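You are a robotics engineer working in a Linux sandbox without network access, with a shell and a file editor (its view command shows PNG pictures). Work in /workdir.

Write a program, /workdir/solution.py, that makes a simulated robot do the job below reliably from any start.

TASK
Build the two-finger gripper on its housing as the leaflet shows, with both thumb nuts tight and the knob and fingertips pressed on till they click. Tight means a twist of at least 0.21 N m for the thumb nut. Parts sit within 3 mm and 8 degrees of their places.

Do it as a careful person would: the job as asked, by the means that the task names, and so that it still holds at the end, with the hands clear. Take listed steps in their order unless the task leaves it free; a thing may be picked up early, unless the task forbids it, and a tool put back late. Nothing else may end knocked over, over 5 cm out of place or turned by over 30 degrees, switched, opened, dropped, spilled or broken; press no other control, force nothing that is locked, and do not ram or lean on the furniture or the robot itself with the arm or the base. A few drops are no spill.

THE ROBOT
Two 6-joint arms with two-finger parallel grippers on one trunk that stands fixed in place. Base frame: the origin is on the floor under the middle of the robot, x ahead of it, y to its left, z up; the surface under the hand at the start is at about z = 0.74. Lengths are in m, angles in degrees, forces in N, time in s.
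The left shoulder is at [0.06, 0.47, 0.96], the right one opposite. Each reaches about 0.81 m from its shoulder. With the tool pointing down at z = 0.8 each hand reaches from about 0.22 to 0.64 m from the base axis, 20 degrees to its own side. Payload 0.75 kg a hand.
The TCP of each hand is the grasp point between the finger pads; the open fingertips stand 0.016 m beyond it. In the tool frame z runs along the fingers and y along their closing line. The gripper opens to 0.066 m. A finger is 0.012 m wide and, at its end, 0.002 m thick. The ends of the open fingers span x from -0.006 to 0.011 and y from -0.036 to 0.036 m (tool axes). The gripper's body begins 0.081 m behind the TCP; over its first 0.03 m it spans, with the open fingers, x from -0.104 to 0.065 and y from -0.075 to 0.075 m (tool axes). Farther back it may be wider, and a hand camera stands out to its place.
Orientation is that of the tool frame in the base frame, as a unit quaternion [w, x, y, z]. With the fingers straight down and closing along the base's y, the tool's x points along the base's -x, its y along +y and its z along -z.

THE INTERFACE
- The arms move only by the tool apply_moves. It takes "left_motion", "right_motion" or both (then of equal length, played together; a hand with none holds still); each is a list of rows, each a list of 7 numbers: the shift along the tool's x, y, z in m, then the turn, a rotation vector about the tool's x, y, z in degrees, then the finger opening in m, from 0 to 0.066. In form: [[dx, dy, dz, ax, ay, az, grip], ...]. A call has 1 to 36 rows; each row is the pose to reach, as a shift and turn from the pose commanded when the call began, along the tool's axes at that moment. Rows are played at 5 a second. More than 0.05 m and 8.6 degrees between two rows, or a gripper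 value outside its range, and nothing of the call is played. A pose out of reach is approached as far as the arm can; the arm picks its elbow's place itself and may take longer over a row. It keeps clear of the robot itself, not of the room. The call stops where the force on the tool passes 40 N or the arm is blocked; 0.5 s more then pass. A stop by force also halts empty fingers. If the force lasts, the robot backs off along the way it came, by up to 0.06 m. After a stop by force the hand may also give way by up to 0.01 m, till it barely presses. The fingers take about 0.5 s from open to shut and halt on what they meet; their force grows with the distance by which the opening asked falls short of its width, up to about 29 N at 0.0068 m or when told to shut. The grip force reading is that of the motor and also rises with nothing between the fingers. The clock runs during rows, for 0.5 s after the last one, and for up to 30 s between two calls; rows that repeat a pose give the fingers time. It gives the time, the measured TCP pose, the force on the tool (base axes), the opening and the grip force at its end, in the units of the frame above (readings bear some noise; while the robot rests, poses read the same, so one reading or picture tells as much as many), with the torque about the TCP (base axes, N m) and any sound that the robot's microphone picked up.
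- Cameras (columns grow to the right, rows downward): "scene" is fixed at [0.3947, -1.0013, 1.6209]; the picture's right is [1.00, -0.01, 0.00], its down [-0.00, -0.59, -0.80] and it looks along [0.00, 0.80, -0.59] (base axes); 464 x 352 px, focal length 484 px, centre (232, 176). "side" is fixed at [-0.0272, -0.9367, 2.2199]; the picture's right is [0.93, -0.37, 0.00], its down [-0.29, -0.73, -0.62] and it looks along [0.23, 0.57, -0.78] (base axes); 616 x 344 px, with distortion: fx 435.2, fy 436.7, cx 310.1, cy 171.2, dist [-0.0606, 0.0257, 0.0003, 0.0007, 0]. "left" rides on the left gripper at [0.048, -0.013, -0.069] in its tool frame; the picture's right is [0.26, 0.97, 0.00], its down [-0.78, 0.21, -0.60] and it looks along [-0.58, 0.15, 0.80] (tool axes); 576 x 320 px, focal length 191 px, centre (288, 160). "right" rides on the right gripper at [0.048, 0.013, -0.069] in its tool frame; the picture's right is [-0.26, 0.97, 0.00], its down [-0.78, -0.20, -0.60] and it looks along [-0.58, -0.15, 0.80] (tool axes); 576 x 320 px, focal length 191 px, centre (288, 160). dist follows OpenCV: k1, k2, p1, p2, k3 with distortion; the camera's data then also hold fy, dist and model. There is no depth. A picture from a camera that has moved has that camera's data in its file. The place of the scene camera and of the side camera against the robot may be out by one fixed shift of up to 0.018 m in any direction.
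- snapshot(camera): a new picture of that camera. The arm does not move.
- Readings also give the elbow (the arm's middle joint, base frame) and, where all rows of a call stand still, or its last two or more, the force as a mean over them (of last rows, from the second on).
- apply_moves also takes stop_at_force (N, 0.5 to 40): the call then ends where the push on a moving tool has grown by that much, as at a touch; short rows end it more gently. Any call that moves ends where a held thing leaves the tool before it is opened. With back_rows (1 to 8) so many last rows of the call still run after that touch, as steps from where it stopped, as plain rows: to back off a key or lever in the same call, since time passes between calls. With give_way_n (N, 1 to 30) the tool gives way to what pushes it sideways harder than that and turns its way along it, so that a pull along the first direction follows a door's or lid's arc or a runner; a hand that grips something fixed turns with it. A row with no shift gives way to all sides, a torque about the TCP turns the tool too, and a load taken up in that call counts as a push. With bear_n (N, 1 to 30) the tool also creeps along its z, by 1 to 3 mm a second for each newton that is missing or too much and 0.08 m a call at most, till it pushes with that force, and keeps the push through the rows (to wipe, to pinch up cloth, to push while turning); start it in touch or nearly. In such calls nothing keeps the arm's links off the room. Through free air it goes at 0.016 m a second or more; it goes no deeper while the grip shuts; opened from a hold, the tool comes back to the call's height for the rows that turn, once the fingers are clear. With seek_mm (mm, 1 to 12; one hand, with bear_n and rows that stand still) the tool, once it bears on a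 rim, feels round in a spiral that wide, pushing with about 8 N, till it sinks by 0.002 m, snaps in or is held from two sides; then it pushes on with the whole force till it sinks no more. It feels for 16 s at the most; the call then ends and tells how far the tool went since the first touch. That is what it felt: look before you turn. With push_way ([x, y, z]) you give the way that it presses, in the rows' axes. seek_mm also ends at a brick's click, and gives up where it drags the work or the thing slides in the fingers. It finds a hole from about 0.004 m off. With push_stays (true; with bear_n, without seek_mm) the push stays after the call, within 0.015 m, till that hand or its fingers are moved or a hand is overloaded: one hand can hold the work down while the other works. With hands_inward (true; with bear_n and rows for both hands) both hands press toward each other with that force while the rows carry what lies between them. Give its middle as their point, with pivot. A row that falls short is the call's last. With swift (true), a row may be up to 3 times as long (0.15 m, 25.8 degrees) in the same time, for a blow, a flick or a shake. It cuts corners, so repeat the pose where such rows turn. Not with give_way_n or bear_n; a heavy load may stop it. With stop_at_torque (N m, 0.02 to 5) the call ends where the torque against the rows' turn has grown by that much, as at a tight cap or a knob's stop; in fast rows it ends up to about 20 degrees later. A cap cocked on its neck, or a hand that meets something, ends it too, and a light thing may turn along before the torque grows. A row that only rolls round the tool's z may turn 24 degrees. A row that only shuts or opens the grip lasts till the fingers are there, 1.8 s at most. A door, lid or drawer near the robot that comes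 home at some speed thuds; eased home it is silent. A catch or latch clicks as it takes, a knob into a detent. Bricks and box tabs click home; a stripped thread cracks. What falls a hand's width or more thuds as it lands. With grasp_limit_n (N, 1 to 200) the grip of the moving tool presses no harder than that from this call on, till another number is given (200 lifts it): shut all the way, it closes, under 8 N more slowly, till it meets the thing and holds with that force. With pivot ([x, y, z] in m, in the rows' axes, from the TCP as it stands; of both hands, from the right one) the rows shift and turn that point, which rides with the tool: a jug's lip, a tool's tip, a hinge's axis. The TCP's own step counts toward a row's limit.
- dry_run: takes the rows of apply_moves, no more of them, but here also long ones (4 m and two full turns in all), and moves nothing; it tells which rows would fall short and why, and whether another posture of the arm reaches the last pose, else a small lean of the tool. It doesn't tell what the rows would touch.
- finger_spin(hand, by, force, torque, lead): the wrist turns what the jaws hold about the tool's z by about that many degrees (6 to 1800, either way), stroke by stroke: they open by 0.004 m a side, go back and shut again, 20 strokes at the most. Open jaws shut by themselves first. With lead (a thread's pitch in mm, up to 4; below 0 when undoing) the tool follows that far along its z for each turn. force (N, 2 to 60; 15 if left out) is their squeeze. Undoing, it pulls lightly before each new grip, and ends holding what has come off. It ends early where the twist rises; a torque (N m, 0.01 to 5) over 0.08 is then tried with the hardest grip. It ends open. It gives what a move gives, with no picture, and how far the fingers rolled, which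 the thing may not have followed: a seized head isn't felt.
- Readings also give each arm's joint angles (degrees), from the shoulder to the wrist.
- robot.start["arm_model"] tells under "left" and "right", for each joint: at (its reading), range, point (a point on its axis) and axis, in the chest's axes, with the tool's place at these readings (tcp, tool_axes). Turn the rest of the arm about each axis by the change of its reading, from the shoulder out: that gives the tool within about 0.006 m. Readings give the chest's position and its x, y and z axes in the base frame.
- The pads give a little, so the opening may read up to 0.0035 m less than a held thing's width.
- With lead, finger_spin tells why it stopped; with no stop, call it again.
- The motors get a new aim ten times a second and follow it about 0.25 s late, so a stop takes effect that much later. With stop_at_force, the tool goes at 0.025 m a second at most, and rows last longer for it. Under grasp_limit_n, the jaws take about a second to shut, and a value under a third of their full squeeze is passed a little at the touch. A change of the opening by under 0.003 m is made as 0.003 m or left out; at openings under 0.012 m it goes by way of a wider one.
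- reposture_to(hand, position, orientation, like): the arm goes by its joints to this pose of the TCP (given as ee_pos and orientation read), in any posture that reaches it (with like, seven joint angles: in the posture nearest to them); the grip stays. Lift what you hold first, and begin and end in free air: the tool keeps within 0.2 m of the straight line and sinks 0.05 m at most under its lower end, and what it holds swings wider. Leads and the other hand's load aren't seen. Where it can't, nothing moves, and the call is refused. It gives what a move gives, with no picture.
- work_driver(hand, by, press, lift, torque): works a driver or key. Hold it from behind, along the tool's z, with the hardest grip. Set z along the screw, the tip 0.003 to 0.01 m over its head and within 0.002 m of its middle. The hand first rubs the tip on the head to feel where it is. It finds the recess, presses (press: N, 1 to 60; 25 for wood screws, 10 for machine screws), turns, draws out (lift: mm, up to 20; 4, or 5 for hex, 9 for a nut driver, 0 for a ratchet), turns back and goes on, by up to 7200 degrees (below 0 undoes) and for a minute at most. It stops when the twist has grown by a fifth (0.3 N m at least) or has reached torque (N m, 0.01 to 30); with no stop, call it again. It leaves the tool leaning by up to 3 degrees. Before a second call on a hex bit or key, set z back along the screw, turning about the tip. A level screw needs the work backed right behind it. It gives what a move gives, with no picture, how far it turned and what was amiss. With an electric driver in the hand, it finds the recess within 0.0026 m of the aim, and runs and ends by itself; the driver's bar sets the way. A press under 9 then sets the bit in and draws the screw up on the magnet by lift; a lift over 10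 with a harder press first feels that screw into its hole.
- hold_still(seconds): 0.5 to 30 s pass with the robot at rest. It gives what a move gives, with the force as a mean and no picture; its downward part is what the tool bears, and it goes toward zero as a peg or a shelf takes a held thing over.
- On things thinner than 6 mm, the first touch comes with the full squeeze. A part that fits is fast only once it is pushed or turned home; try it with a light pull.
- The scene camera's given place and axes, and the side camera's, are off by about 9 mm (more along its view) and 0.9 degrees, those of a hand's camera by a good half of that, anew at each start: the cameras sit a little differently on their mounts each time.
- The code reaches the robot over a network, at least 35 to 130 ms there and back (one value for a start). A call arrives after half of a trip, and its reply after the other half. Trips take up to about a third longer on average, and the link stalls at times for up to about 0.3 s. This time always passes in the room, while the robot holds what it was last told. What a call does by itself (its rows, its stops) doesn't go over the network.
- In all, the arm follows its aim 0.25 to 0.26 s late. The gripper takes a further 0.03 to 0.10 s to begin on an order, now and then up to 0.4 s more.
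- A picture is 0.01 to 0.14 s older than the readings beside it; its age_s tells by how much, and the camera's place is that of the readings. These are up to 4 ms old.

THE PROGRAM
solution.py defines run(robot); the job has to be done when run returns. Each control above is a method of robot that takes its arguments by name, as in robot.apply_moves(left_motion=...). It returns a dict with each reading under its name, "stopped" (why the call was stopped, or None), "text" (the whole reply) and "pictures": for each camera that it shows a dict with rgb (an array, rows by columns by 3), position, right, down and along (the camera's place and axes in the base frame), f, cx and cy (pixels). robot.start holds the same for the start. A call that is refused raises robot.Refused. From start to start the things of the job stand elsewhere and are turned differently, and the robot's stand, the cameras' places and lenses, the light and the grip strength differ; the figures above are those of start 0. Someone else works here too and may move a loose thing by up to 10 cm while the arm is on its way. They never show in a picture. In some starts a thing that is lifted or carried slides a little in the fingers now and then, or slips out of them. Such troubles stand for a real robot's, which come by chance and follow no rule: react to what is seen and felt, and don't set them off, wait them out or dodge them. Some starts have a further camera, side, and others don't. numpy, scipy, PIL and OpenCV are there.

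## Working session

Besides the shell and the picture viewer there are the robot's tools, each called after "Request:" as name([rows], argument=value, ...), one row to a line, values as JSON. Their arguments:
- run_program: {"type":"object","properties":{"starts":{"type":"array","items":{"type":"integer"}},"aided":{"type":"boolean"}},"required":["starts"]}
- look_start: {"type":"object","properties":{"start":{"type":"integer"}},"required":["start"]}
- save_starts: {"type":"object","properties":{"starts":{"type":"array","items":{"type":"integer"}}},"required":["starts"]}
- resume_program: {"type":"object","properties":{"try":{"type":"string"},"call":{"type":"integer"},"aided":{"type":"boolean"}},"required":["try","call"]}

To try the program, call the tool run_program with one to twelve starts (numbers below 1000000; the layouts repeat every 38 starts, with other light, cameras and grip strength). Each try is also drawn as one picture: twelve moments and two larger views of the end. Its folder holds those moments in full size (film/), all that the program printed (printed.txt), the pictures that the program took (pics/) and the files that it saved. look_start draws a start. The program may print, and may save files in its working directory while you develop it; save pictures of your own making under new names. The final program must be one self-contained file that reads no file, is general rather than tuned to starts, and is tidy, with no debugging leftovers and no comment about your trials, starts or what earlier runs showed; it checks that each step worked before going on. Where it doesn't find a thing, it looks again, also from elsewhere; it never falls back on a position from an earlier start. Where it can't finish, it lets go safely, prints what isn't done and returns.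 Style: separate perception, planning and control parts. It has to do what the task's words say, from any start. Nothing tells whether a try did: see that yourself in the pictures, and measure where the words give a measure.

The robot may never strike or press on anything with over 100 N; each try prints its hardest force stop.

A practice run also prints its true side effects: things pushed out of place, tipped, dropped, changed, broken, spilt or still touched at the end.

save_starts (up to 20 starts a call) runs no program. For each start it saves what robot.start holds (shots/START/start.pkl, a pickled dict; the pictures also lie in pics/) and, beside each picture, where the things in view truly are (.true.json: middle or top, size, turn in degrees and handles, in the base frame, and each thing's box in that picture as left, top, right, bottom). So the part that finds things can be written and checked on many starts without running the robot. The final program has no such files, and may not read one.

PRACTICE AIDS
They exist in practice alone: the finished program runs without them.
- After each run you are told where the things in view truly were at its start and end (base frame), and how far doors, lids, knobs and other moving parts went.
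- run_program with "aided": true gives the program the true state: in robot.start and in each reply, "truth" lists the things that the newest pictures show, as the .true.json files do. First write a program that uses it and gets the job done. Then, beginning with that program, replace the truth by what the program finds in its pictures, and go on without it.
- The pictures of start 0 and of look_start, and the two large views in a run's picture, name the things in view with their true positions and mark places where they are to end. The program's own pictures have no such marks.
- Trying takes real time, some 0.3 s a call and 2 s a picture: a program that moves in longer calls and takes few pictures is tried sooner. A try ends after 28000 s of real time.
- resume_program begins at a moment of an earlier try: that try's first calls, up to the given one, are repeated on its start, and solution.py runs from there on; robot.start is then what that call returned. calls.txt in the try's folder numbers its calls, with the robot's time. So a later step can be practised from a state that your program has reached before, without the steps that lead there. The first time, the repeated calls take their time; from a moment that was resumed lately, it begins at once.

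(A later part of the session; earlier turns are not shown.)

```bash
cd /workdir && cat src/a_geometry.py src/b_shapes.py src/c_hand.py src/c_parts.py
```

```text
import cv2
import numpy as np
from scipy.spatial.transform import Rotation

MM = 1e-3
UP = np.array([0.0, 0.0, 1.0])


# ======================================================================================
# Geometry
# ======================================================================================

def unit(v):
    v = np.asarray(v, float)
    return v / np.maximum(np.linalg.norm(v, axis=-1, keepdims=True), 1e-12)


def turn(vector):
    """Rotation matrix of a rotation vector in radians."""
    return cv2.Rodrigues(np.array(vector, float))[0]


def turn_of(R):
    return Rotation.from_matrix(R[:3, :3]).as_rotvec()


def frame(p=(0, 0, 0), R=None):
    T = np.eye(4)
    T[:3, 3] = p
    if R is not None:
        T[:3, :3] = R
    return T


def about_z(degrees, p=(0, 0, 0)):
    return frame(p, turn(UP * np.radians(degrees)))


def inverse(T):
    return frame(-T[:3, :3].T @ T[:3, 3], T[:3, :3].T)


def carry(T, points):
    return np.asarray(points, float) @ T[:3, :3].T + T[:3, 3]


def twisted(T, twist, centre=(0, 0, 0)):
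    """T shifted by twist[:3] and turned by twist[3:] about centre, all in the outer frame."""
    R = turn(twist[3:])
    return frame(R @ (T[:3, 3] - centre) + centre + twist[:3], R @ T[:3, :3])


def twist_between(A, B, centre):
    """The twist about centre that takes A to B."""
    M = B @ inverse(A)
    return np.r_[carry(M, centre) - centre, turn_of(M)]


def yaw_of(T):
    return np.degrees(np.arctan2(T[1, 0] - T[0, 1], T[0, 0] + T[1, 1]))


def tilt_of(T):
    return np.degrees(np.arccos(np.clip(T[2, 2], -1, 1)))


def wrap(degrees, period=360.0):
    return (degrees + period / 2) % period - period / 2


def cross(a, b):
    a, b = np.asarray(a), np.asarray(b)
    return np.stack([a[..., 1] * b[..., 2] - a[..., 2] * b[..., 1],
                     a[..., 2] * b[..., 0] - a[..., 0] * b[..., 2],
                     a[..., 0] * b[..., 1] - a[..., 1] * b[..., 0]], -1)


# ======================================================================================
# Solid models (sizes in mm)
# ======================================================================================

def disc(diameter, z, x=0.0, y=0.0, sides=32):
    a = np.arange(sides) * 2 * np.pi / sides
    r = diameter / 2 * (1 + (np.pi / sides) ** 2 / 3)
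    return np.c_[x + r * np.cos(a), y + r * np.sin(a), np.full(sides, float(z))]


def rect(length, width, z, x=0.0, y=0.0, corner=0.0):
    points = []
    for k, (sx, sy) in enumerate(((1, 1), (-1, 1), (-1, -1), (1, -1))):
        for a in np.radians(90 * k + (np.linspace(0, 90, 5) if corner else np.zeros(1))):
            points.append([x + sx * (length / 2 - corner) + corner * np.cos(a),
                           y + sy * (width / 2 - corner) + corner * np.sin(a), z])
    return np.array(points)


class Solid:
    """A convex body lofted through rings of points from the bottom up, with its colour and its holes."""

    def __init__(self, colour, *rings, holes=()):
        self.colour = colour
        self.rings = np.array(rings, float) * MM
        self.holes = holes
        a, b = self.rings[:-1], self.rings[1:]
        self.sides = unit(cross(np.roll(b, -1, 1) - a, b - np.roll(a, -1, 1)))
        self.caps = [sign * unit(cross(r, np.roll(r, -1, 0)).sum(0))
                     for sign, r in ((-1, self.rings[0]), (1, self.rings[-1]))]
        self.corners = self.rings.reshape(-1, 3)
        self.middle = (self.corners.min(0) + self.corners.max(0)) / 2
        self.radius = np.linalg.norm(self.corners - self.middle, axis=1).max()
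        self.normals = np.vstack([self.sides.reshape(-1, 3)] + self.caps)
        self.offsets = (self.corners @ self.normals.T).max(0)

    def moved(self, T):
        return Solid(self.colour, *carry(T, self.rings) / MM, holes=[hole.moved(T) for hole in self.holes])

    def edges(self, hollow=False):
        """Both ends of each edge and the outward normals of the faces that meet in it."""
        rings, count = self.rings, self.rings.shape[1]
        sides = -self.sides if hollow else self.sides
        faces = np.concatenate([np.tile(self.caps[0], (1, count, 1)), sides, np.tile(self.caps[1], (1, count, 1))])
        level = rings, np.roll(rings, -1, 1), faces[:-1], faces[1:]
        rising = rings[:-1], rings[1:], sides, np.roll(sides, 1, 1)
        return [np.vstack([a.reshape(-1, 3), b.reshape(-1, 3)]) for a, b in zip(level, rising)]

    def span(self, origin, ways, grow=0.0):
        """Where the rays origin + t * ways enter and leave the body, and the face that they enter by."""
        rate = ways @ self.normals.T
        rate[np.abs(rate) < 1e-12] = 1e-12
        t = (self.offsets + grow - self.normals @ origin) / rate
        entries = np.where(rate < 0, t, -np.inf)
        return entries.max(1), np.where(rate > 0, t, np.inf).min(1), entries.argmax(1)


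class Shape:
    """Several solids as one rigid thing, with sample points along all its edges."""

    def __init__(self, *solids, spacing=1.5, marked=None):
        """marked picks, from the samples' places in mm, those that pictures are to be searched for."""
        self.solids = solids
        groups = [(s.edges(), k) for k, s in enumerate(solids)]
        groups += [(h.edges(hollow=True), k) for k, s in enumerate(solids) for h in s.holes]
        a, b, n1, n2 = (np.vstack([g[i] for g, _ in groups]) for i in range(4))
        owner = np.concatenate([np.full(len(g[0]), k) for g, k in groups])
        length = np.linalg.norm(b - a, axis=1)
        counts = np.maximum(np.round(length / (spacing * MM)), 1).astype(int)
        edge = np.repeat(np.arange(len(a)), counts)
        along = np.concatenate([(np.arange(n) + 0.5) / n for n in counts])
        self.steps = ((b - a) / counts[:, None])[edge]
        self.points = a[edge] + (b - a)[edge] * along[:, None]
        self.n1, self.n2, self.owner = n1[edge], n2[edge], owner[edge]
        self.crease = (self.n1 * self.n2).sum(1) < np.cos(np.radians(28))
        self.marked = marked(*(self.points / MM).T) if marked else np.ones(len(self.points), bool)
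        self.corners = np.vstack([s.corners for s in solids])
        self.low, self.high = self.corners.min(0), self.corners.max(0)
        self.middle = (self.low + self.high) / 2
        self.radius = np.linalg.norm(self.corners - self.middle, axis=1).max()

    def outline(self, eye):
        """Which samples lie on a silhouette or on a crease that faces the eye, and which on a silhouette."""
        rays = self.points - eye
        front1, front2 = (rays * self.n1).sum(1) < 0, (rays * self.n2).sum(1) < 0
        return (front1 ^ front2) | (self.crease & (front1 | front2)), front1 ^ front2

    def surface(self, eye, count):
        """About count points of the surface, evenly spread as the eye sees it, their colours and the solid angle of each."""
        ahead = unit(self.middle - eye)
        across = unit(cross(ahead, np.eye(3)[np.abs(ahead).argmin()]))
        axes = np.array([across, cross(ahead, across)])
        flat = (self.corners - eye) @ axes.T / np.maximum((self.corners - eye) @ ahead, 0.01)[:, None]
        pitch = np.sqrt(np.ptp(flat, axis=0).prod() / count / 2)
        grid = np.meshgrid(*[np.arange(a + pitch / 2, b, pitch) for a, b in zip(flat.min(0), flat.max(0))])
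        ways = ahead + np.stack(grid, -1).reshape(-1, 2) @ axes
        depth, owner = np.full(len(ways), np.inf), np.full(len(ways), -1)
        for k, solid in enumerate(self.solids):
            enter, leave, _ = solid.span(eye, ways)
            hit = (enter < leave) & (enter < depth)
            depth[hit], owner[hit] = enter[hit], k
            for hole in solid.holes:
                first, last, _ = hole.span(eye, ways, 0.15 * MM)
                owner[hit & (first <= enter) & (last >= enter)] = -1
        return (eye + ways * np.minimum(depth, 9)[:, None])[owner >= 0], [self.solids[k].colour for k in owner[owner >= 0]], pitch ** 2

    def hides(self, eye, points, grow=-0.15 * MM):
        """Which points this shape hides from the eye (both in the shape's frame)."""
        hidden = np.zeros(len(points), bool)
        ways = points - eye
        far = np.linalg.norm(ways, axis=1)
        ways = ways / far[:, None]
        for solid in self.solids:
            offset = solid.middle - eye
            depth, reach = ways @ offset, solid.radius + abs(grow)
            near = np.flatnonzero(~hidden & (offset @ offset - depth ** 2 < reach ** 2) & (depth - reach < far))
            if not len(near):
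                continue
            enter, leave, _ = solid.span(eye, ways[near], grow)
            leave = np.minimum(leave, far[near])
            hit = (enter < leave) & (leave > 0)
            near, enter, leave = near[hit], enter[hit], leave[hit]
            solid_there = np.ones(len(near), bool)
            for hole in solid.holes if len(near) else ():
                first, last, _ = hole.span(eye, ways[near], 0.15 * MM)
                solid_there &= ~((first <= enter) & (last >= leave))
            hidden[near[solid_there]] = True
        return hidden


def cylinder(colour, diameter, z0, z1, x=0.0, y=0.0, top=0.0, foot=0.0, holes=(), sides=32):
    """An upright cylinder whose top and foot may be chamfered."""
    profile = [(diameter - 2 * foot, z0)] * bool(foot) + [(diameter, z0 + foot), (diameter, z1 - top)]
    profile += [(diameter - 2 * top, z1)] * bool(top)
    return Solid(colour, *[disc(d, z, x, y, sides) for d, z in profile], holes=holes)


def block(colour, length, width, z0, z1, x=0.0, y=0.0, top=0.0, corner=0.0, holes=()):
    """An upright box whose corners may be rounded and whose top may be chamfered."""
    profile = [(0, z0), (0, z1 - top)] + [(top, z1)] * bool(top)
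    return Solid(colour, *[rect(length - 2 * c, width - 2 * c, z, x, y, max(corner - c, 0.1) if corner else 0)
                           for c, z in profile], holes=holes)


def bore(diameter, z0, z1, x=0.0, y=0.0, lead=0.0):
    return cylinder(None, diameter, z0, z1, x, y, sides=24) if not lead else Solid(
        None, *[disc(d, z, x, y, 24) for d, z in ((diameter, z0), (diameter, z1 - lead), (diameter + 2 * lead, z1))])


def slot(length, width, z0, z1, x=0.0, y=0.0, lead=0.0):
    return Solid(None, *[rect(length + 2 * c, width + 2 * c, z, x, y)
                         for c, z in [(0, z0), (0, z1 - lead)] + [(lead, z1)] * bool(lead)])


# ======================================================================================
# The robot's hand (tool axes, mm)
# ======================================================================================

JAW_TIP = 16.0
PAD = np.array([3.7, 0.0, 11.0]) * MM
# Sections through a finger: z, then from and to in x, then from and to in y beyond the opening.
JAW_WEDGE = ((-30, -17.6, 18.0, 4.6, 22.0), (JAW_TIP, -1.1, 8.6, 0.0, 2.0))
JAW_ROOT = ((-80, -23, 16, 6, 29), (-53, -23, 23.8, 6, 31), (-46.5, -23, 25.5, 6, 31), (-40, -22, 23.5, 6, 31), (-33, -19, 15, 5.5, 29))
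# Boxes round the rest of the hand: from and to in x, y and z.
HAND_BOXES = ((-24, 24, -76, 76, -112, -79), (-105, -50, -24, 24, -135, -79), (24, 66, -28, 28, -110, -62),
              (-26, 26, -60, 60, -80, -56), (-36, 36, -40, 40, -235, -112))


def jaw_shape(way):
    """A finger as pictures show it; only the long straight edges of its tapering end are searched for."""
    def loft(sections):
        return Solid("black", *[rect(x1 - x0, y1 - y0, z, (x0 + x1) / 2, way * (y0 + y1) / 2) for z, x0, x1, y0, y1 in sections])

    def marked(x, y, z):
        inner = way * y < (JAW_TIP - z) * 0.1 + 0.3
        return (z > -16) & np.where(x > 8, ~inner, inner)

    return Shape(loft(JAW_WEDGE), loft(JAW_ROOT), marked=marked)


JAW, OTHER_JAW = jaw_shape(1), jaw_shape(-1)


def box_points(x0, x1, y0, y1, z0, z1, spacing):
    axes = [np.linspace(a, b, int(np.ceil((b - a) / spacing)) + 1) for a, b in ((x0, x1), (y0, y1), (z0, z1))]
    grid = np.stack(np.meshgrid(*axes), -1).reshape(-1, 3)
    return grid[((grid == grid.min(0)) | (grid == grid.max(0))).any(1)]


def jaw_points():
    points, table = [], np.array(JAW_ROOT + JAW_WEDGE, float)
    for z in np.r_[np.arange(JAW_TIP, -20, -4), np.arange(-22, -59, -6)]:
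        x0, x1, y0, y1 = (np.interp(z, table[:, 0], table[:, k]) for k in range(1, 5))
        points.append(box_points(x0, x1, y0, y1, z, z, 4 if z > -20 else 7))
    return np.vstack(points) * MM


JAW_POINTS = jaw_points()
BODY_POINTS = np.vstack([box_points(*box, 14) for box in HAND_BOXES]) * MM


# ======================================================================================
# The kit (each part's own axes are those of the housing once it is fitted; mm)
# ======================================================================================

class Grip:
    """Two opposite faces to hold a part by: their distance, the height of their top and how deep the fingertips go."""

    def __init__(self, width, top, depths, across="y", x=0.0, y=0.0, force=200, cost=0.0):
        self.width, self.top, self.depths, self.x, self.y = width, top, depths, x, y
        self.headings, self.force, self.cost = (0, 180) if across == "y" else (90, -90), force, cost


class Kind:
    """A sort of thing. It looks and fits the same after a turn by period degrees; 0 stands for round."""

    def __init__(self, name, period, solids, grips=(), marked=None):
        self.name, self.period, self.grips = name, period, grips
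        self.shape = Shape(*solids, marked=marked)


def tooth(colour, root, tip, height, pose):
    """A tooth along x; root and tip are each a distance and a width."""
    outline = [(root[0], -root[1] / 2), (tip[0], -tip[1] / 2), (tip[0], tip[1] / 2), (root[0], root[1] / 2)]
    return Solid(colour, *[carry(pose, [(x, y, z) for x, y in outline]) for z in (0, height)])


HOUSING = Kind("housing", 360, [
    block("steel", 190, 99.7, 0, 12.6, corner=4.6),
    block("slate", 150, 56, 24.1, 53.5, corner=4.2, holes=[
        bore(33, 28, 53.5), bore(16.6, 33, 53.5, 29.5), slot(13, 41.3, 33, 53.5, -31),
        bore(10.5, 40, 53.5, 50, -18), bore(10.5, 40, 53.5, -50, 18)]),
    *[cylinder("steel", 7.8, 53.5, 104, x, top=1, sides=16) for x in (63, -63)]])
HOLDER = Kind("washer holder", 360, [
    block("slate", 181.5, 40, 0, 13.4, corner=4, holes=[bore(9.6, 0, 13.4, x) for x in (-22.5, -67.5)]),
    *[cylinder("slate", d, z0, z1, x, sides=16) for x in (22.5, 67.5) for d, z0, z1 in ((17.4, 13.4, 24), (8, 24, 28.5))]])
BOARD = Kind("driver board", 180, [block("green", 11, 39.8, 0, 32.6)],
             [Grip(11, 33, (9,), "x"), Grip(40, 33, (7,), "y", cost=3)])
CAPACITOR = Kind("capacitor", 0, [cylinder("navy", 15.4, 0, 31.5, top=0.7, foot=0.5, sides=24), cylinder("steel", 12, 31, 31.7, sides=24)],
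                 [Grip(16, 32, (9,))], marked=lambda x, y, z: np.hypot(x, y) > 7)
MOTOR = Kind("motor", 0, [cylinder("black", 31.8, 0, 7.3), cylinder("steel", 31.8, 7.3, 38.5),
                          cylinder("steel", 5.7, 38.5, 63, top=0.8, sides=16)], [Grip(32, 38.5, (9,))])
PIN = Kind("dowel pin", 0, [cylinder("steel", 10, 0, 26, top=1.2, sides=24)], [Grip(10, 26, (9,))])
GUIDE = Kind("rack guide", 180, [
    block("white", 150, 56, 0, 28.9, corner=4, holes=[slot(78.7, 46.8, 16.8, 28.9), bore(8.4, 0, 28.9, 63), bore(8.4, 0, 28.9, -63)]),
    *[block("white", 21.5, 3.1, 16.8, 23.9, -28.6 * way, 10 * way) for way in (1, -1)]], [Grip(56, 29, (14,))])
PINION = Kind("pinion", 360 / 14, [
    cylinder("brass", 23.4, 0, 11.6), cylinder("brass", 11.9, 11.6, 40, top=1.2, sides=24),
    *[tooth("brass", (11.4, 2.0), (15.8, 0.7), 11, about_z(90 + k * 360 / 14)) for k in range(14)]], [Grip(12, 40, (15, 11))])
RACK = Kind("rack", 360, [
    block("steel", 70, 6.9, 0, 11.9, 0, 19.65), block("steel", 14.1, 9.2, 0, 11.9, 28, 11.6),
    block("steel", 14.1, 14.1, 0, 40, 28, 0, top=1.5),
    *[tooth("steel", (0, 4.2), (4, 1.6), 11.9, about_z(-90, (2 * np.pi * (k - 4.5), 16.25, 0))) for k in range(8)]],
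    [Grip(14, 40, (17, 12), "x", 28), Grip(14, 40, (17, 12), "y", 28)])
COVER = Kind("cover", 180, [block("blue", 150, 56, 0, 8.2, corner=4, holes=[
    bore(17.6, 0, 8.2), *[bore(9, 0, 8.2, x) for x in (63, -63)], *[slot(24.3, 15.7, 0, 8.2, x) for x in (28, -28)]])],
    [Grip(56, 9, (7,))])
BUSH = Kind("guide bush", 0, [cylinder("black", 16.6, 0, 7.8), cylinder("black", 21.8, 7.8, 16.6, holes=[bore(12.6, 7.8, 16.6)])],
            [Grip(22, 17, (7,))])
KNOB = Kind("knob", 0, [cylinder("red", 21.8, 0, 12)], [Grip(22, 13, (9,))])
WASHER = Kind("washer", 0, [cylinder("steel", 22.8, 0, 3.9, holes=[bore(9.4, 0, 3.9)])], [Grip(23, 4, (4.5, 3.0))])
NUT = Kind("thumb nut", 0, [cylinder("black", 18.6, 0, 12.1), cylinder("black", 26.9, 12.1, 23.8, holes=[bore(10, 12.1, 23.8)])],
           [Grip(27, 24, (10,))])
FINGER = Kind("finger", 360, [
    block("steel", 22, 22.6, 0, 21.5), Solid("steel", rect(21.3, 20.1, 21.5), rect(14.1, 20, 52, -10.1)),
    block("steel", 8.2, 14, 52, 65, -10.1, top=1.2)],
    [Grip(20, 52, (14,), "y", -7), Grip(8, 65, (11,), "x", -10, cost=2)])
FINGERTIP = Kind("fingertip", 180, [block("orange", 14, 21, 0, 21, corner=2.4)],
                 [Grip(14, 21.5, (13,), "x"), Grip(21, 21.5, (13,), "y")])

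PEGS = [about_z(0, (x * MM, 0, 24 * MM)) for x in (22.5, 67.5)]
LEAFLET_WIDTH = 424
LEAFLET = Shape(Solid("white", rect(210, LEAFLET_WIDTH + 10, 0, 101), rect(20, LEAFLET_WIDTH + 10, 272, 156)), spacing=50)
PLATFORM = Shape(block("black", 100, 1100, 31, 95, 126), spacing=50)
# What may stand on the table, for as long as nothing has been seen.
UNSEEN = Shape(block("white", 600, 1300, 0, 108, 480), Solid("white", rect(200, 900, 0, 680), rect(50, 900, 270, 755)), spacing=200)


class Seat:
    """A part's place on the housing, and the height above it at which the part first engages.

    how: "slide" goes in and may be felt into its hole, "set" goes on without that, "drop" is let go just above its place,
    "click" is pressed on and "screw" is screwed on. on is the seat of a sliding part that carries this one.
    """

    def __init__(self, kind, x, y, z, entry, how="slide", yaw=0.0, on=None):
        self.kind, self.local, self.how, self.on = kind, about_z(yaw, np.array([x, y, z]) * MM), how, on
        self.entry, self.release = entry * MM, {"drop": 4, "screw": 6.4}.get(how, 0) * MM


RACK_SEATS = [Seat(RACK, 0, 0, 71.3, 13, "set", yaw) for yaw in (0, 180)]
FINGER_SEATS = [Seat(FINGER, 28 * way, 0, 93.8, 17.5, "set", 90 - 90 * way, on) for way, on in zip((1, -1), RACK_SEATS)]
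SEATS = [
    Seat(BOARD, -31, 0, 33.8, 20), Seat(CAPACITOR, 29.5, 0, 34, 20), Seat(MOTOR, 0, 0, 27.6, 26),
    Seat(PIN, 50, -18, 41, 13), Seat(PIN, -50, 18, 41, 13),
    Seat(GUIDE, 0, 0, 54.3, 50), Seat(PINION, 0, 0, 71.3, 20), *RACK_SEATS,
    Seat(COVER, 0, 0, 84, 27), Seat(BUSH, 0, 0, 85, 26), Seat(KNOB, 0, 0, 103.3, 8, "click"),
    *[Seat(WASHER, x, 0, 92.3, 12, "drop") for x in (63, -63)], *[Seat(NUT, x, 0, 96.1, 8, "screw") for x in (63, -63)],
    *FINGER_SEATS, *[Seat(FINGERTIP, 17.9 * way, 0, 144.5, 14, "click", on=on) for way, on in zip((1, -1), FINGER_SEATS)]]
# The loose things, those first that are easiest to tell from the others.
INVENTORY = [COVER, HOLDER, GUIDE, FINGERTIP, FINGERTIP, KNOB, NUT, NUT, BOARD, CAPACITOR, PINION, BUSH,
             RACK, RACK, MOTOR, FINGER, FINGER, PIN, PIN]
THREAD_PITCH = 1.25 * MM
```

```bash
cd /workdir && cat src/e_vision.py
```

```text
# ======================================================================================
# Perception: pictures and edges
# ======================================================================================

def picture_pose(picture):
    u, _, v = np.linalg.svd(np.array([picture["right"], picture["down"], picture["along"]], float).T)
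    return frame(picture["position"], u @ v)


def packed(values):
    """A picture of values between -8 and 8, in a form that takes little room."""
    return (np.asarray(values, np.float32) * 4000).astype(np.int16)


def sample(image, pixels, border=cv2.BORDER_CONSTANT):
    """The values of a packed picture at these pixels."""
    return cv2.remap(image, pixels.astype(np.float32), None, cv2.INTER_LINEAR, borderMode=border) / np.float32(4000)


class View:
    """One picture of a hand camera, with the arm's readings and the camera's best known pose."""

    def __init__(self, picture, arm):
        self.arm, self.q, self.opening, self.read_pose = arm, arm.q.copy(), arm.opening, arm.read_pose
        self.rgb = np.asarray(picture["rgb"])[..., :3]
        self.size = np.array(self.rgb.shape[1::-1])
        self.focal, self.centre = picture["f"], np.array([picture["cx"], picture["cy"]]) - 0.5
        white = max(float(np.percentile(self.rgb[::4, ::4].max(2), 85)), 40.0)
        self.tones = packed(cv2.GaussianBlur((self.rgb.astype(np.float32) * (0.9 / white)) ** 0.6, (0, 0), 0.6))
        self.refresh()

    def refresh(self):
        self.tool = self.arm.corrected(self.q, self.read_pose)
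        self.T = self.tool @ self.arm.mount
        self.eye = self.T[:3, 3]

    def project(self, points):
        P = (points - self.eye) @ self.T[:3, :3]
        return P[..., :2] / np.maximum(P[..., 2:], 1e-3) * self.focal + self.centre

    def contains(self, pixels, margin=3):
        return ((pixels > margin) & (pixels < self.size - 1 - margin)).all(-1)

    def rays(self, pixels):
        flat = (np.asarray(pixels, float) - self.centre) / self.focal
        return np.concatenate([flat, np.ones(flat.shape[:-1] + (1,))], -1) @ self.T[:3, :3].T

    def on_level(self, pixels, z):
        rays = self.rays(pixels)
        return self.eye + rays * ((z - self.eye[2]) / np.minimum(rays[..., 2:], -1e-3))

    def jaws(self):
        return [(JAW, self.tool @ about_z(0, (0, self.opening / 2, 0))),
                (OTHER_JAW, self.tool @ about_z(0, (0, -self.opening / 2, 0)))]


def hidden_by(eye, points, bodies, grow):
    """Which points are hidden from the eye by one of the bodies, each a shape and its pose."""
    hidden = np.zeros(len(points), bool)
    if not len(points):
        return hidden
    ways = unit(points - eye)
    axis = unit(ways.mean(0))
    spread, far = np.arccos(np.clip((ways @ axis).min(), -1, 1)), np.linalg.norm(points - eye, axis=1).max()
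    for shape, T in bodies:
        offset = carry(T, shape.middle) - eye
        distance, radius = np.linalg.norm(offset), shape.radius + grow
        if distance > radius and (distance - radius > far or np.arccos(np.clip(offset @ axis / distance, -1, 1))
                                  > spread + np.arcsin(radius / distance)):
            continue
        back, open_ = inverse(T), np.flatnonzero(~hidden)
        hidden[open_] = shape.hides(carry(back, eye), carry(back, points[open_]), grow)
    return hidden


def visible_samples(view, shape, T, bodies):
    """The edge samples of a shape that show in a view."""
    eye = carry(inverse(T), view.eye)
    chosen = np.flatnonzero(shape.outline(eye)[0] & shape.marked)
    chosen = chosen[view.contains(view.project(carry(T, shape.points[chosen])))]
    chosen = chosen[~shape.hides(eye, shape.points[chosen])]
    return chosen[~hidden_by(view.eye, carry(T, shape.points[chosen]), bodies, 0.6 * MM)]


class Probe:
    """The picture's edges across each visible edge sample of a posed shape."""

    FAINT = 0.022

    def __init__(self, view, shape, T, chosen, reach):
        self.chosen = chosen
        self.points = carry(T, shape.points[chosen])
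        self.pixels = view.project(self.points)
        along = (view.project(self.points + 0.01 * shape.steps[chosen] @ T[:3, :3].T) - self.pixels) * 100
        self.weights = np.minimum(np.linalg.norm(along, axis=1) / 2.5, 1)
        along = unit(along)
        self.across = np.c_[-along[:, 1], along[:, 0]]
        P = (self.points - view.eye) @ view.T[:3, :3]
        slope = np.c_[self.across, -(self.across * P[:, :2]).sum(1) / P[:, 2]] * (view.focal / P[:, 2:])
        self.slope = slope @ view.T[:3, :3].T
        offsets = np.arange(-reach - 1, reach + 1.01, 0.5)
        lines = self.pixels[:, None] + self.across[:, None] * offsets[:, None]
        profile = sum(sample(view.tones, lines + k * along[:, None], cv2.BORDER_REPLICATE) for k in (-0.8, 0, 0.8)) / 3
        change = np.linalg.norm(profile[:, 2:] - profile[:, :-2], axis=2)
        before, at, after = change[:, :-2], change[:, 1:-1], change[:, 2:]
        peaks = np.where((at > before) & (at >= after), at, 0)
        best = np.argsort(-peaks, 1)[:, :4]
        before, at, after, peaks = (np.take_along_axis(a, best, 1) for a in (before, at, after, peaks))
        self.found = offsets[2:-2][best] + (peaks > 0) * 0.25 * (before - after) / np.minimum(before - 2 * at + after, -1e-9)
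        self.strength = peaks ** 2 / (peaks ** 2 + self.FAINT ** 2) * np.minimum(1, 1.5 * peaks / (peaks[:, :1] + 1e-6))

    def rates(self, centre):
        """Pixels that each sample moves across its edge for a twist of the shape about centre."""
        return np.c_[self.slope, cross(self.points - centre, self.slope)]

    def match(self, shift, sigma):
        """For samples moved by shift: where their edges lie, and how far that is trusted."""
        likely = self.strength * np.exp(-0.5 * ((self.found - shift[:, None]) / sigma) ** 2)
        total = likely.sum(1)
        return ((likely * self.found).sum(1) / (total + 1e-9),
                self.weights * (self.strength * likely).sum(1) / (total + 0.15))


# ======================================================================================
# Perception: one filter for the arms' calibration and the poses of all things
# ======================================================================================

def spread(shift, angle):
    """Six standard deviations from mm and degrees, each one number or three."""
    return np.r_[np.ones(3) * shift * MM, np.ones(3) * np.radians(angle)]


def twist_map(R, origin, centre):
    """Turns a twist about origin in the axes R into a twist about centre in the base frame."""
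    M = np.zeros((6, 6))
    M[:3, :3] = M[3:, 3:] = R
    M[:3, 3:] = cross(R.T, centre - origin).T
    return M


# The quality of a fit that is good enough to go by, and of one that leaves no doubt.
FAIR, SURE = 0.47, 0.64


class Thing:
    """A part or fixture. Its pose is kept against its parent: the table (None), an arm or another thing."""

    def __init__(self, kind, slot):
        self.kind, self.shape, self.slot = kind, kind.shape, slot
        self.parent, self.local, self.lost = None, np.eye(4), True
        self.least, self.rim, self.clicked = FAIR, 0.0, False

    def gone(self):
        return self.lost or isinstance(self.parent, Thing) and self.parent.gone()

    def middle(self):
        return carry(self.pose(), self.shape.middle)

    def pose(self, view=None):
        if self.parent is None:
            return self.local
        return (view.tool if view and view.arm is self.parent else self.parent.pose()) @ self.local


class Fit:
    """How well a thing's edges agreed with a picture."""

    def __init__(self, seen=0.0, quality=0.0):
        self.seen, self.quality = seen, quality


class Scene:
    """Keeps the things' poses and the arms' calibration, with their joint covariance."""

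    SCALES = ((40, 18.0), (24, 10.0), (14, 5.0), (7, 2.5), (4, 1.2), (3, 0.8))
    JOINT_DOUBT = np.radians([1.2, 1.0, 1.0, 2.5, 1.5, 2.5])
    JOINT_DRIFT = np.radians([0.01, 0.02, 0.03, 0.04, 0.04, 0.03])
    JOINT_FLEX = np.radians([0.07, 0.12, 0.16, 0.18, 0.2, 0.14])

    def __init__(self, arms):
        self.arms, self.things = arms, []
        self.fixtures, self.table = [(PLATFORM, frame(TABLE * UP))], None
        self.slots = {arm: np.arange(18).reshape(3, 6) + 18 * k for k, arm in enumerate(arms)}
        self.P = np.diag(np.tile(np.r_[self.JOINT_DOUBT, self.JOINT_FLEX, spread(4.5, 0.6)], len(arms)) ** 2)
        self.last_posture = {arm: arm.q.copy() for arm in arms}

    def add(self, kind):
        """A new thing, lost until it is given a pose."""
        self.things.append(Thing(kind, np.arange(6) + len(self.P)))
        self.P = np.pad(self.P, (0, 6))
        return self.things[-1]

    def standing(self, but=()):
        """Shapes and poses of the things that no hand holds."""
        return [(t.shape, t.pose()) for t in self.things if not t.gone() and t not in but and t.parent not in self.arms]

    def put(self, thing, parent, local, doubt):
        """Sets a thing's pose anew."""
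        thing.parent, thing.local, thing.lost = parent, local, False
        self.P[thing.slot], self.P[:, thing.slot] = 0, 0
        self.loosen(thing, doubt)

    def loosen(self, thing, doubt, about=None):
        """Allows for a thing having moved. The doubt may be given in another frame, placed in that of its parent."""
        about = frame(thing.local[:3, 3]) if about is None else about
        M = twist_map(about[:3, :3], about[:3, 3], thing.local[:3, 3]) * doubt
        self.P[np.ix_(thing.slot, thing.slot)] += M @ M.T

    def hand_over(self, thing, parent):
        """Gives a thing another parent where it stands."""
        pose, base = thing.pose(), parent.pose() if parent else np.eye(4)
        F = np.eye(len(self.P))
        F[thing.slot] = twist_map(base[:3, :3].T, 0 * UP, 0 * UP) @ (self.motion(thing, pose[:3, 3]) - self.motion(parent, pose[:3, 3]))
        self.P = F @ self.P @ F.T
        thing.parent, thing.local = parent, inverse(base) @ pose

    def with_load(self, thing):
        """A thing's shape together with that of the parts that it carries."""
        load = [solid.moved(t.local) for t in self.things if t.parent is thing and not t.lost for solid in t.shape.solids]
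        return Shape(*thing.shape.solids, *load) if load else thing.shape

    def motion(self, body, centre, view=None):
        """The twist of a thing or an arm's tool about centre for each entry of the state."""
        M = np.zeros((6, len(self.P)))
        if isinstance(body, Thing):
            M = self.motion(body.parent, centre, view)
            pose = body.pose(view)
            M[:, body.slot] = twist_map(pose[:3, :3] @ body.local[:3, :3].T, pose[:3, 3], centre)
        elif body is not None:
            q = view.q if view and view.arm is body else body.q
            M[:, self.slots[body][:2].ravel()] = np.tile(jacobian(body.side, q + body.offsets, centre), 2)
        return M

    def shift(self, x):
        for arm, (bias, flex, mount) in self.slots.items():
            arm.offsets, arm.flex = arm.offsets + np.degrees(x[bias] + x[flex]), arm.flex + np.degrees(x[flex])
            arm.mount = twisted(arm.mount, x[mount], arm.mount[:3, 3])
        for thing in self.things:
            thing.local = twisted(thing.local, x[thing.slot], thing.local[:3, 3])

    def pin(self, thing, error, doubt):
        """Takes in that a thing's pose in the base frame lacks the twist error, known to within doubt."""
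        A = self.motion(thing, thing.pose()[:3, 3])
        gain = self.P @ A.T @ np.linalg.inv(A @ self.P @ A.T + np.diag(doubt ** 2))
        self.shift(gain @ error)
        self.P = self.P - gain @ A @ self.P
        self.P = (self.P + self.P.T) / 2

    def sight(self, thing, pose, view):
        """Stands a thing on the table where a view shows it, as unsure of that as of the camera's pose."""
        yaw = 4 if thing.kind.period or 45 < tilt_of(pose) < 135 else 0.01
        self.put(thing, None, pose, spread([30, 30, 0.05], [0.02, 0.02, 3 * yaw]))
        A = (self.motion(thing, pose[:3, 3]) - self.motion(view.arm, pose[:3, 3], view))[[0, 1, 5]]
        self.P = self.P - self.P @ A.T @ np.linalg.solve(A @ self.P @ A.T + np.diag(spread(2, yaw)[[0, 1, 5]] ** 2), A @ self.P)

    def bodies(self, view, but=None):
        return [(t.shape, t.pose(view)) for t in self.things if t is not but and not t.gone()] + view.jaws()

    def _model(self, view, targets):
        """For the targets' twists against the camera: their poses, Jacobian and what the state leaves unexplained."""
        poses = [target.pose(view) if isinstance(target, Thing) else view.jaws()[target][1] for target in targets]
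        shapes = [target.shape if isinstance(target, Thing) else view.jaws()[target][0] for target in targets]
        A, wobble, noise, centres = [], [], np.zeros((6 * len(targets),) * 2), []
        for k, (target, shape, pose) in enumerate(zip(targets, shapes, poses)):
            body = target if isinstance(target, Thing) else view.arm
            centre = carry(pose, shape.middle)
            camera = self.motion(view.arm, centre, view)
            camera[:, self.slots[view.arm][2]] = twist_map(view.tool[:3, :3], view.eye, centre)
            A.append(self.motion(body, centre, view) - camera)
            rides = body is view.arm or body.parent is view.arm
            wobble.append(twist_map(np.eye(3), view.tool[:3, 3], centre) * spread(0.12, 0.04) * (not rides))
            distance, ray = np.linalg.norm(centre - view.eye), unit(centre - view.eye)
            blur = 0.25 * distance / view.focal + 0.05 * MM
            block = np.diag(np.repeat([blur, blur / shape.radius], 3) ** 2)
            block[:3, :3] += np.outer(ray, ray) * (1.2 * blur * distance / shape.radius) ** 2
            noise[6 * k:6 * k + 6, 6 * k:6 * k + 6] = block
            centres.append(centre)
        wobble = np.vstack(wobble)
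        return shapes, poses, centres, np.vstack(A), noise + wobble @ wobble.T

    def _fit(self, view, targets):
        """Fits the targets from coarse to fine; moves the state and returns what it takes to finish or undo that."""
        moved, extra = np.zeros(len(self.P)), np.zeros((len(targets), 6))
        fits, probes = [Fit() for _ in targets], [None] * len(targets)
        scales = None
        while scales is None or scales:
            view.refresh()
            shapes, poses, centres, A, noise = self._model(view, targets)
            S = A @ self.P @ A.T + noise
            if scales is None:
                doubts = [view.focal * np.sqrt(np.trace(S[6 * k:6 * k + 3, 6 * k:6 * k + 3]) / 3 + np.trace(
                    S[6 * k + 3:6 * k + 6, 6 * k + 3:6 * k + 6]) * shapes[k].radius ** 2 / 12) / np.linalg.norm(c - view.eye)
                    for k, c in enumerate(centres)]
                scales = [s for s in self.SCALES if s[1] <= max(1.6 * max(doubts), 1.3)] + [self.SCALES[-1]]
            reach, sigma = scales.pop(0)
            rates = []
            for k, target in enumerate(targets):
                pose, probes[k] = twisted(poses[k], extra[k], centres[k]), None
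                if sigma <= max(2.5 * doubts[k], 2.5):
                    others = [b for b in self.bodies(view, target) if b[0] is not shapes[k] or isinstance(target, Thing)]
                    chosen = visible_samples(view, shapes[k], pose, others)
                    if len(chosen) >= 6:
                        probes[k] = Probe(view, shapes[k], pose, chosen[::2] if sigma > 2 and len(chosen) > 150 else chosen, reach)
                rates.append(probes[k] and probes[k].rates(centres[k]))
            prior, r = np.linalg.inv(S), extra.copy()
            for _ in range(6):
                H, b = prior.copy(), -prior @ A @ moved
                for k, (probe, J) in enumerate(zip(probes, rates)):
                    if probe:
                        found, weight = probe.match(J @ (r[k] - extra[k]), sigma)
                        fits[k] = Fit(probe.weights.sum(), weight.sum() / probe.weights.sum())
                        weighted = J.T * (weight * 0.35 / sigma ** 2)
                        H[6 * k:6 * k + 6, 6 * k:6 * k + 6] += weighted @ J
                        b[6 * k:6 * k + 6] += weighted @ (found + J @ extra[k])
                    else:
                        fits[k] = Fit()
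                r = np.linalg.solve(H, b).reshape(-1, 6)
            pull = prior @ (r.ravel() + A @ moved)
            step = self.P @ A.T @ pull - moved
            self.shift(step)
            moved, extra = moved + step, (noise @ pull).reshape(-1, 6)
        gain = self.P @ A.T
        return fits, self.P - gain @ (prior - prior @ np.linalg.solve(H, prior)) @ gain.T

    def state(self):
        return ([(a.offsets, a.flex, a.mount) for a in self.arms], [(t.parent, t.local, t.lost) for t in self.things],
                self.P.copy(), dict(self.last_posture))

    def restore(self, state):
        for arm, calibration in zip(self.arms, state[0]):
            arm.offsets, arm.flex, arm.mount = calibration
        for thing, (parent, local, lost) in zip(self.things, state[1]):
            thing.parent, thing.local, thing.lost = parent, local, lost
        self.P, self.last_posture = state[2].copy(), dict(state[3])

    def in_view(self, view, within):
        near = [t for t in self.things if not t.gone() and t.parent not in [a for a in self.arms if a is not view.arm]]
        middles = [carry(t.pose(view), t.shape.middle) for t in near]
        return [t for t, m in zip(near, middles) if np.linalg.norm(m - view.eye) < within + 2 * t.shape.radius
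                and view.contains(view.project(m), -view.focal * t.shape.radius / np.linalg.norm(m - view.eye))]

    def follow(self, arm, q):
        """Lets what was learnt of an arm's flex in one posture fade on the way to another."""
        if q is self.last_posture[arm]:
            return
        travel = np.abs(q - self.last_posture[arm]).sum() + 1
        self.last_posture[arm] = q
        keep, (bias, flex, _) = np.exp(-travel / 50), self.slots[arm]
        arm.offsets, arm.flex = arm.offsets - (1 - keep) * arm.flex, keep * arm.flex
        self.P[flex] *= keep
        self.P[:, flex] *= keep
        self.P[flex, flex] += (1 - keep ** 2) * self.JOINT_FLEX ** 2
        self.P[bias, bias] += self.JOINT_DRIFT ** 2 * travel / 60

    def trial(self, view, thing, local, doubt, about=None):
        """How a thing would fit a view if it began at another pose with more doubt, and the pose that it would end at."""
        before = self.state()
        thing.local = local
        self.loosen(thing, doubt, about)
        fit, local = self._fit(view, [0, 1, thing])[0][2], thing.local
        self.restore(before)
        view.refresh()
        return fit, local

    def track(self, view, part):
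        """Follows a held part that has slid along the pads or swung between them."""
        down = -view.tool[2, :3] * [1, 0, 1]
        pads = frame(PAD, turn([0, np.arctan2(down[0], down[2]), 0]))
        sinking, swinging = spread([0, 0, 2.5], 0), spread([1, 0.1, 2.5], [0.7, 6, 0.7])
        steady, local = self.trial(view, part, part.local, sinking, pads)
        if steady.quality > part.least and abs((local - part.local)[:3, 3] @ down) > 1.2 * MM:
            note('  SANK %.1f' % ((local - part.local)[:3, 3] @ down * 1e3)) #D
            self.loosen(part, sinking, pads)
        best = steady.quality + 0.1, None
        for drop, swing in [(d, s) for d in (0, 5, -5, 10) for s in (0, 14, -14, 28, -28)]:
            if best[0] > 0.78:
                break
            fit, slid = self.trial(view, part, twisted(local, np.r_[drop * MM * down, 0, np.radians(swing), 0], PAD), swinging, pads)
            twist = twist_between(local, slid, PAD)
            score = (fit.quality * min(fit.seen / (0.7 * steady.seen + 1e-6), 1)
                     - 0.004 * np.linalg.norm(twist[:3]) / MM - 0.15 * abs(twist[4]))
            if score > best[0] and fit.quality > part.least:
                best = score, slid
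        if best[1] is not None:
            note('  SLID %.2f %.2f' % (steady.quality, best[0]), mmdeg(twist_between(part.local, best[1], PAD))) #D
            part.local = best[1]
            self.loosen(part, swinging / 2, pads)

    def catch(self, view, thing):
        """Widens the doubt about a thing, and about the arm, where a view shows it farther off than expected."""
        doubt = spread([2.5, 2.5, 0], [0, 0, 2 if thing.kind.period else 0])
        steady = self.trial(view, thing, thing.local, 0 * doubt)[0]
        if steady.seen and steady.quality < SURE:
            before, flex = self.state(), self.slots[view.arm][1]
            self.P[flex, flex] += (2 * self.JOINT_FLEX) ** 2
            self.loosen(thing, doubt)
            if self.trial(view, thing, thing.local, 0 * doubt)[0].quality < max(steady.quality + 0.08, thing.least):
                self.restore(before)
            else: #D
                note('  CAUGHT', thing.kind.name, '%.2f' % steady.quality) #D

    def observe(self, view, things=None):
        """Takes a picture in. Things that don't fit it are left as they were. Returns the fit of each."""
        self.follow(view.arm, view.q)
        view.refresh()
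        targets = [0, 1] + list(self.in_view(view, 0.28) if things is None else things)
        before, results = self.state(), {}
        while targets:
            fits, P = self._fit(view, targets)
            results.update(zip(targets, fits))
            good = [t for t, fit in zip(targets, fits) if fit.quality >= getattr(t, "least", FAIR) or not fit.seen]
            if len(good) == len(targets):
                self.P = (P + P.T) / 2
                break
            self.restore(before)
            targets = [t for t in good if results[t].seen]
        view.refresh()
        return results
```

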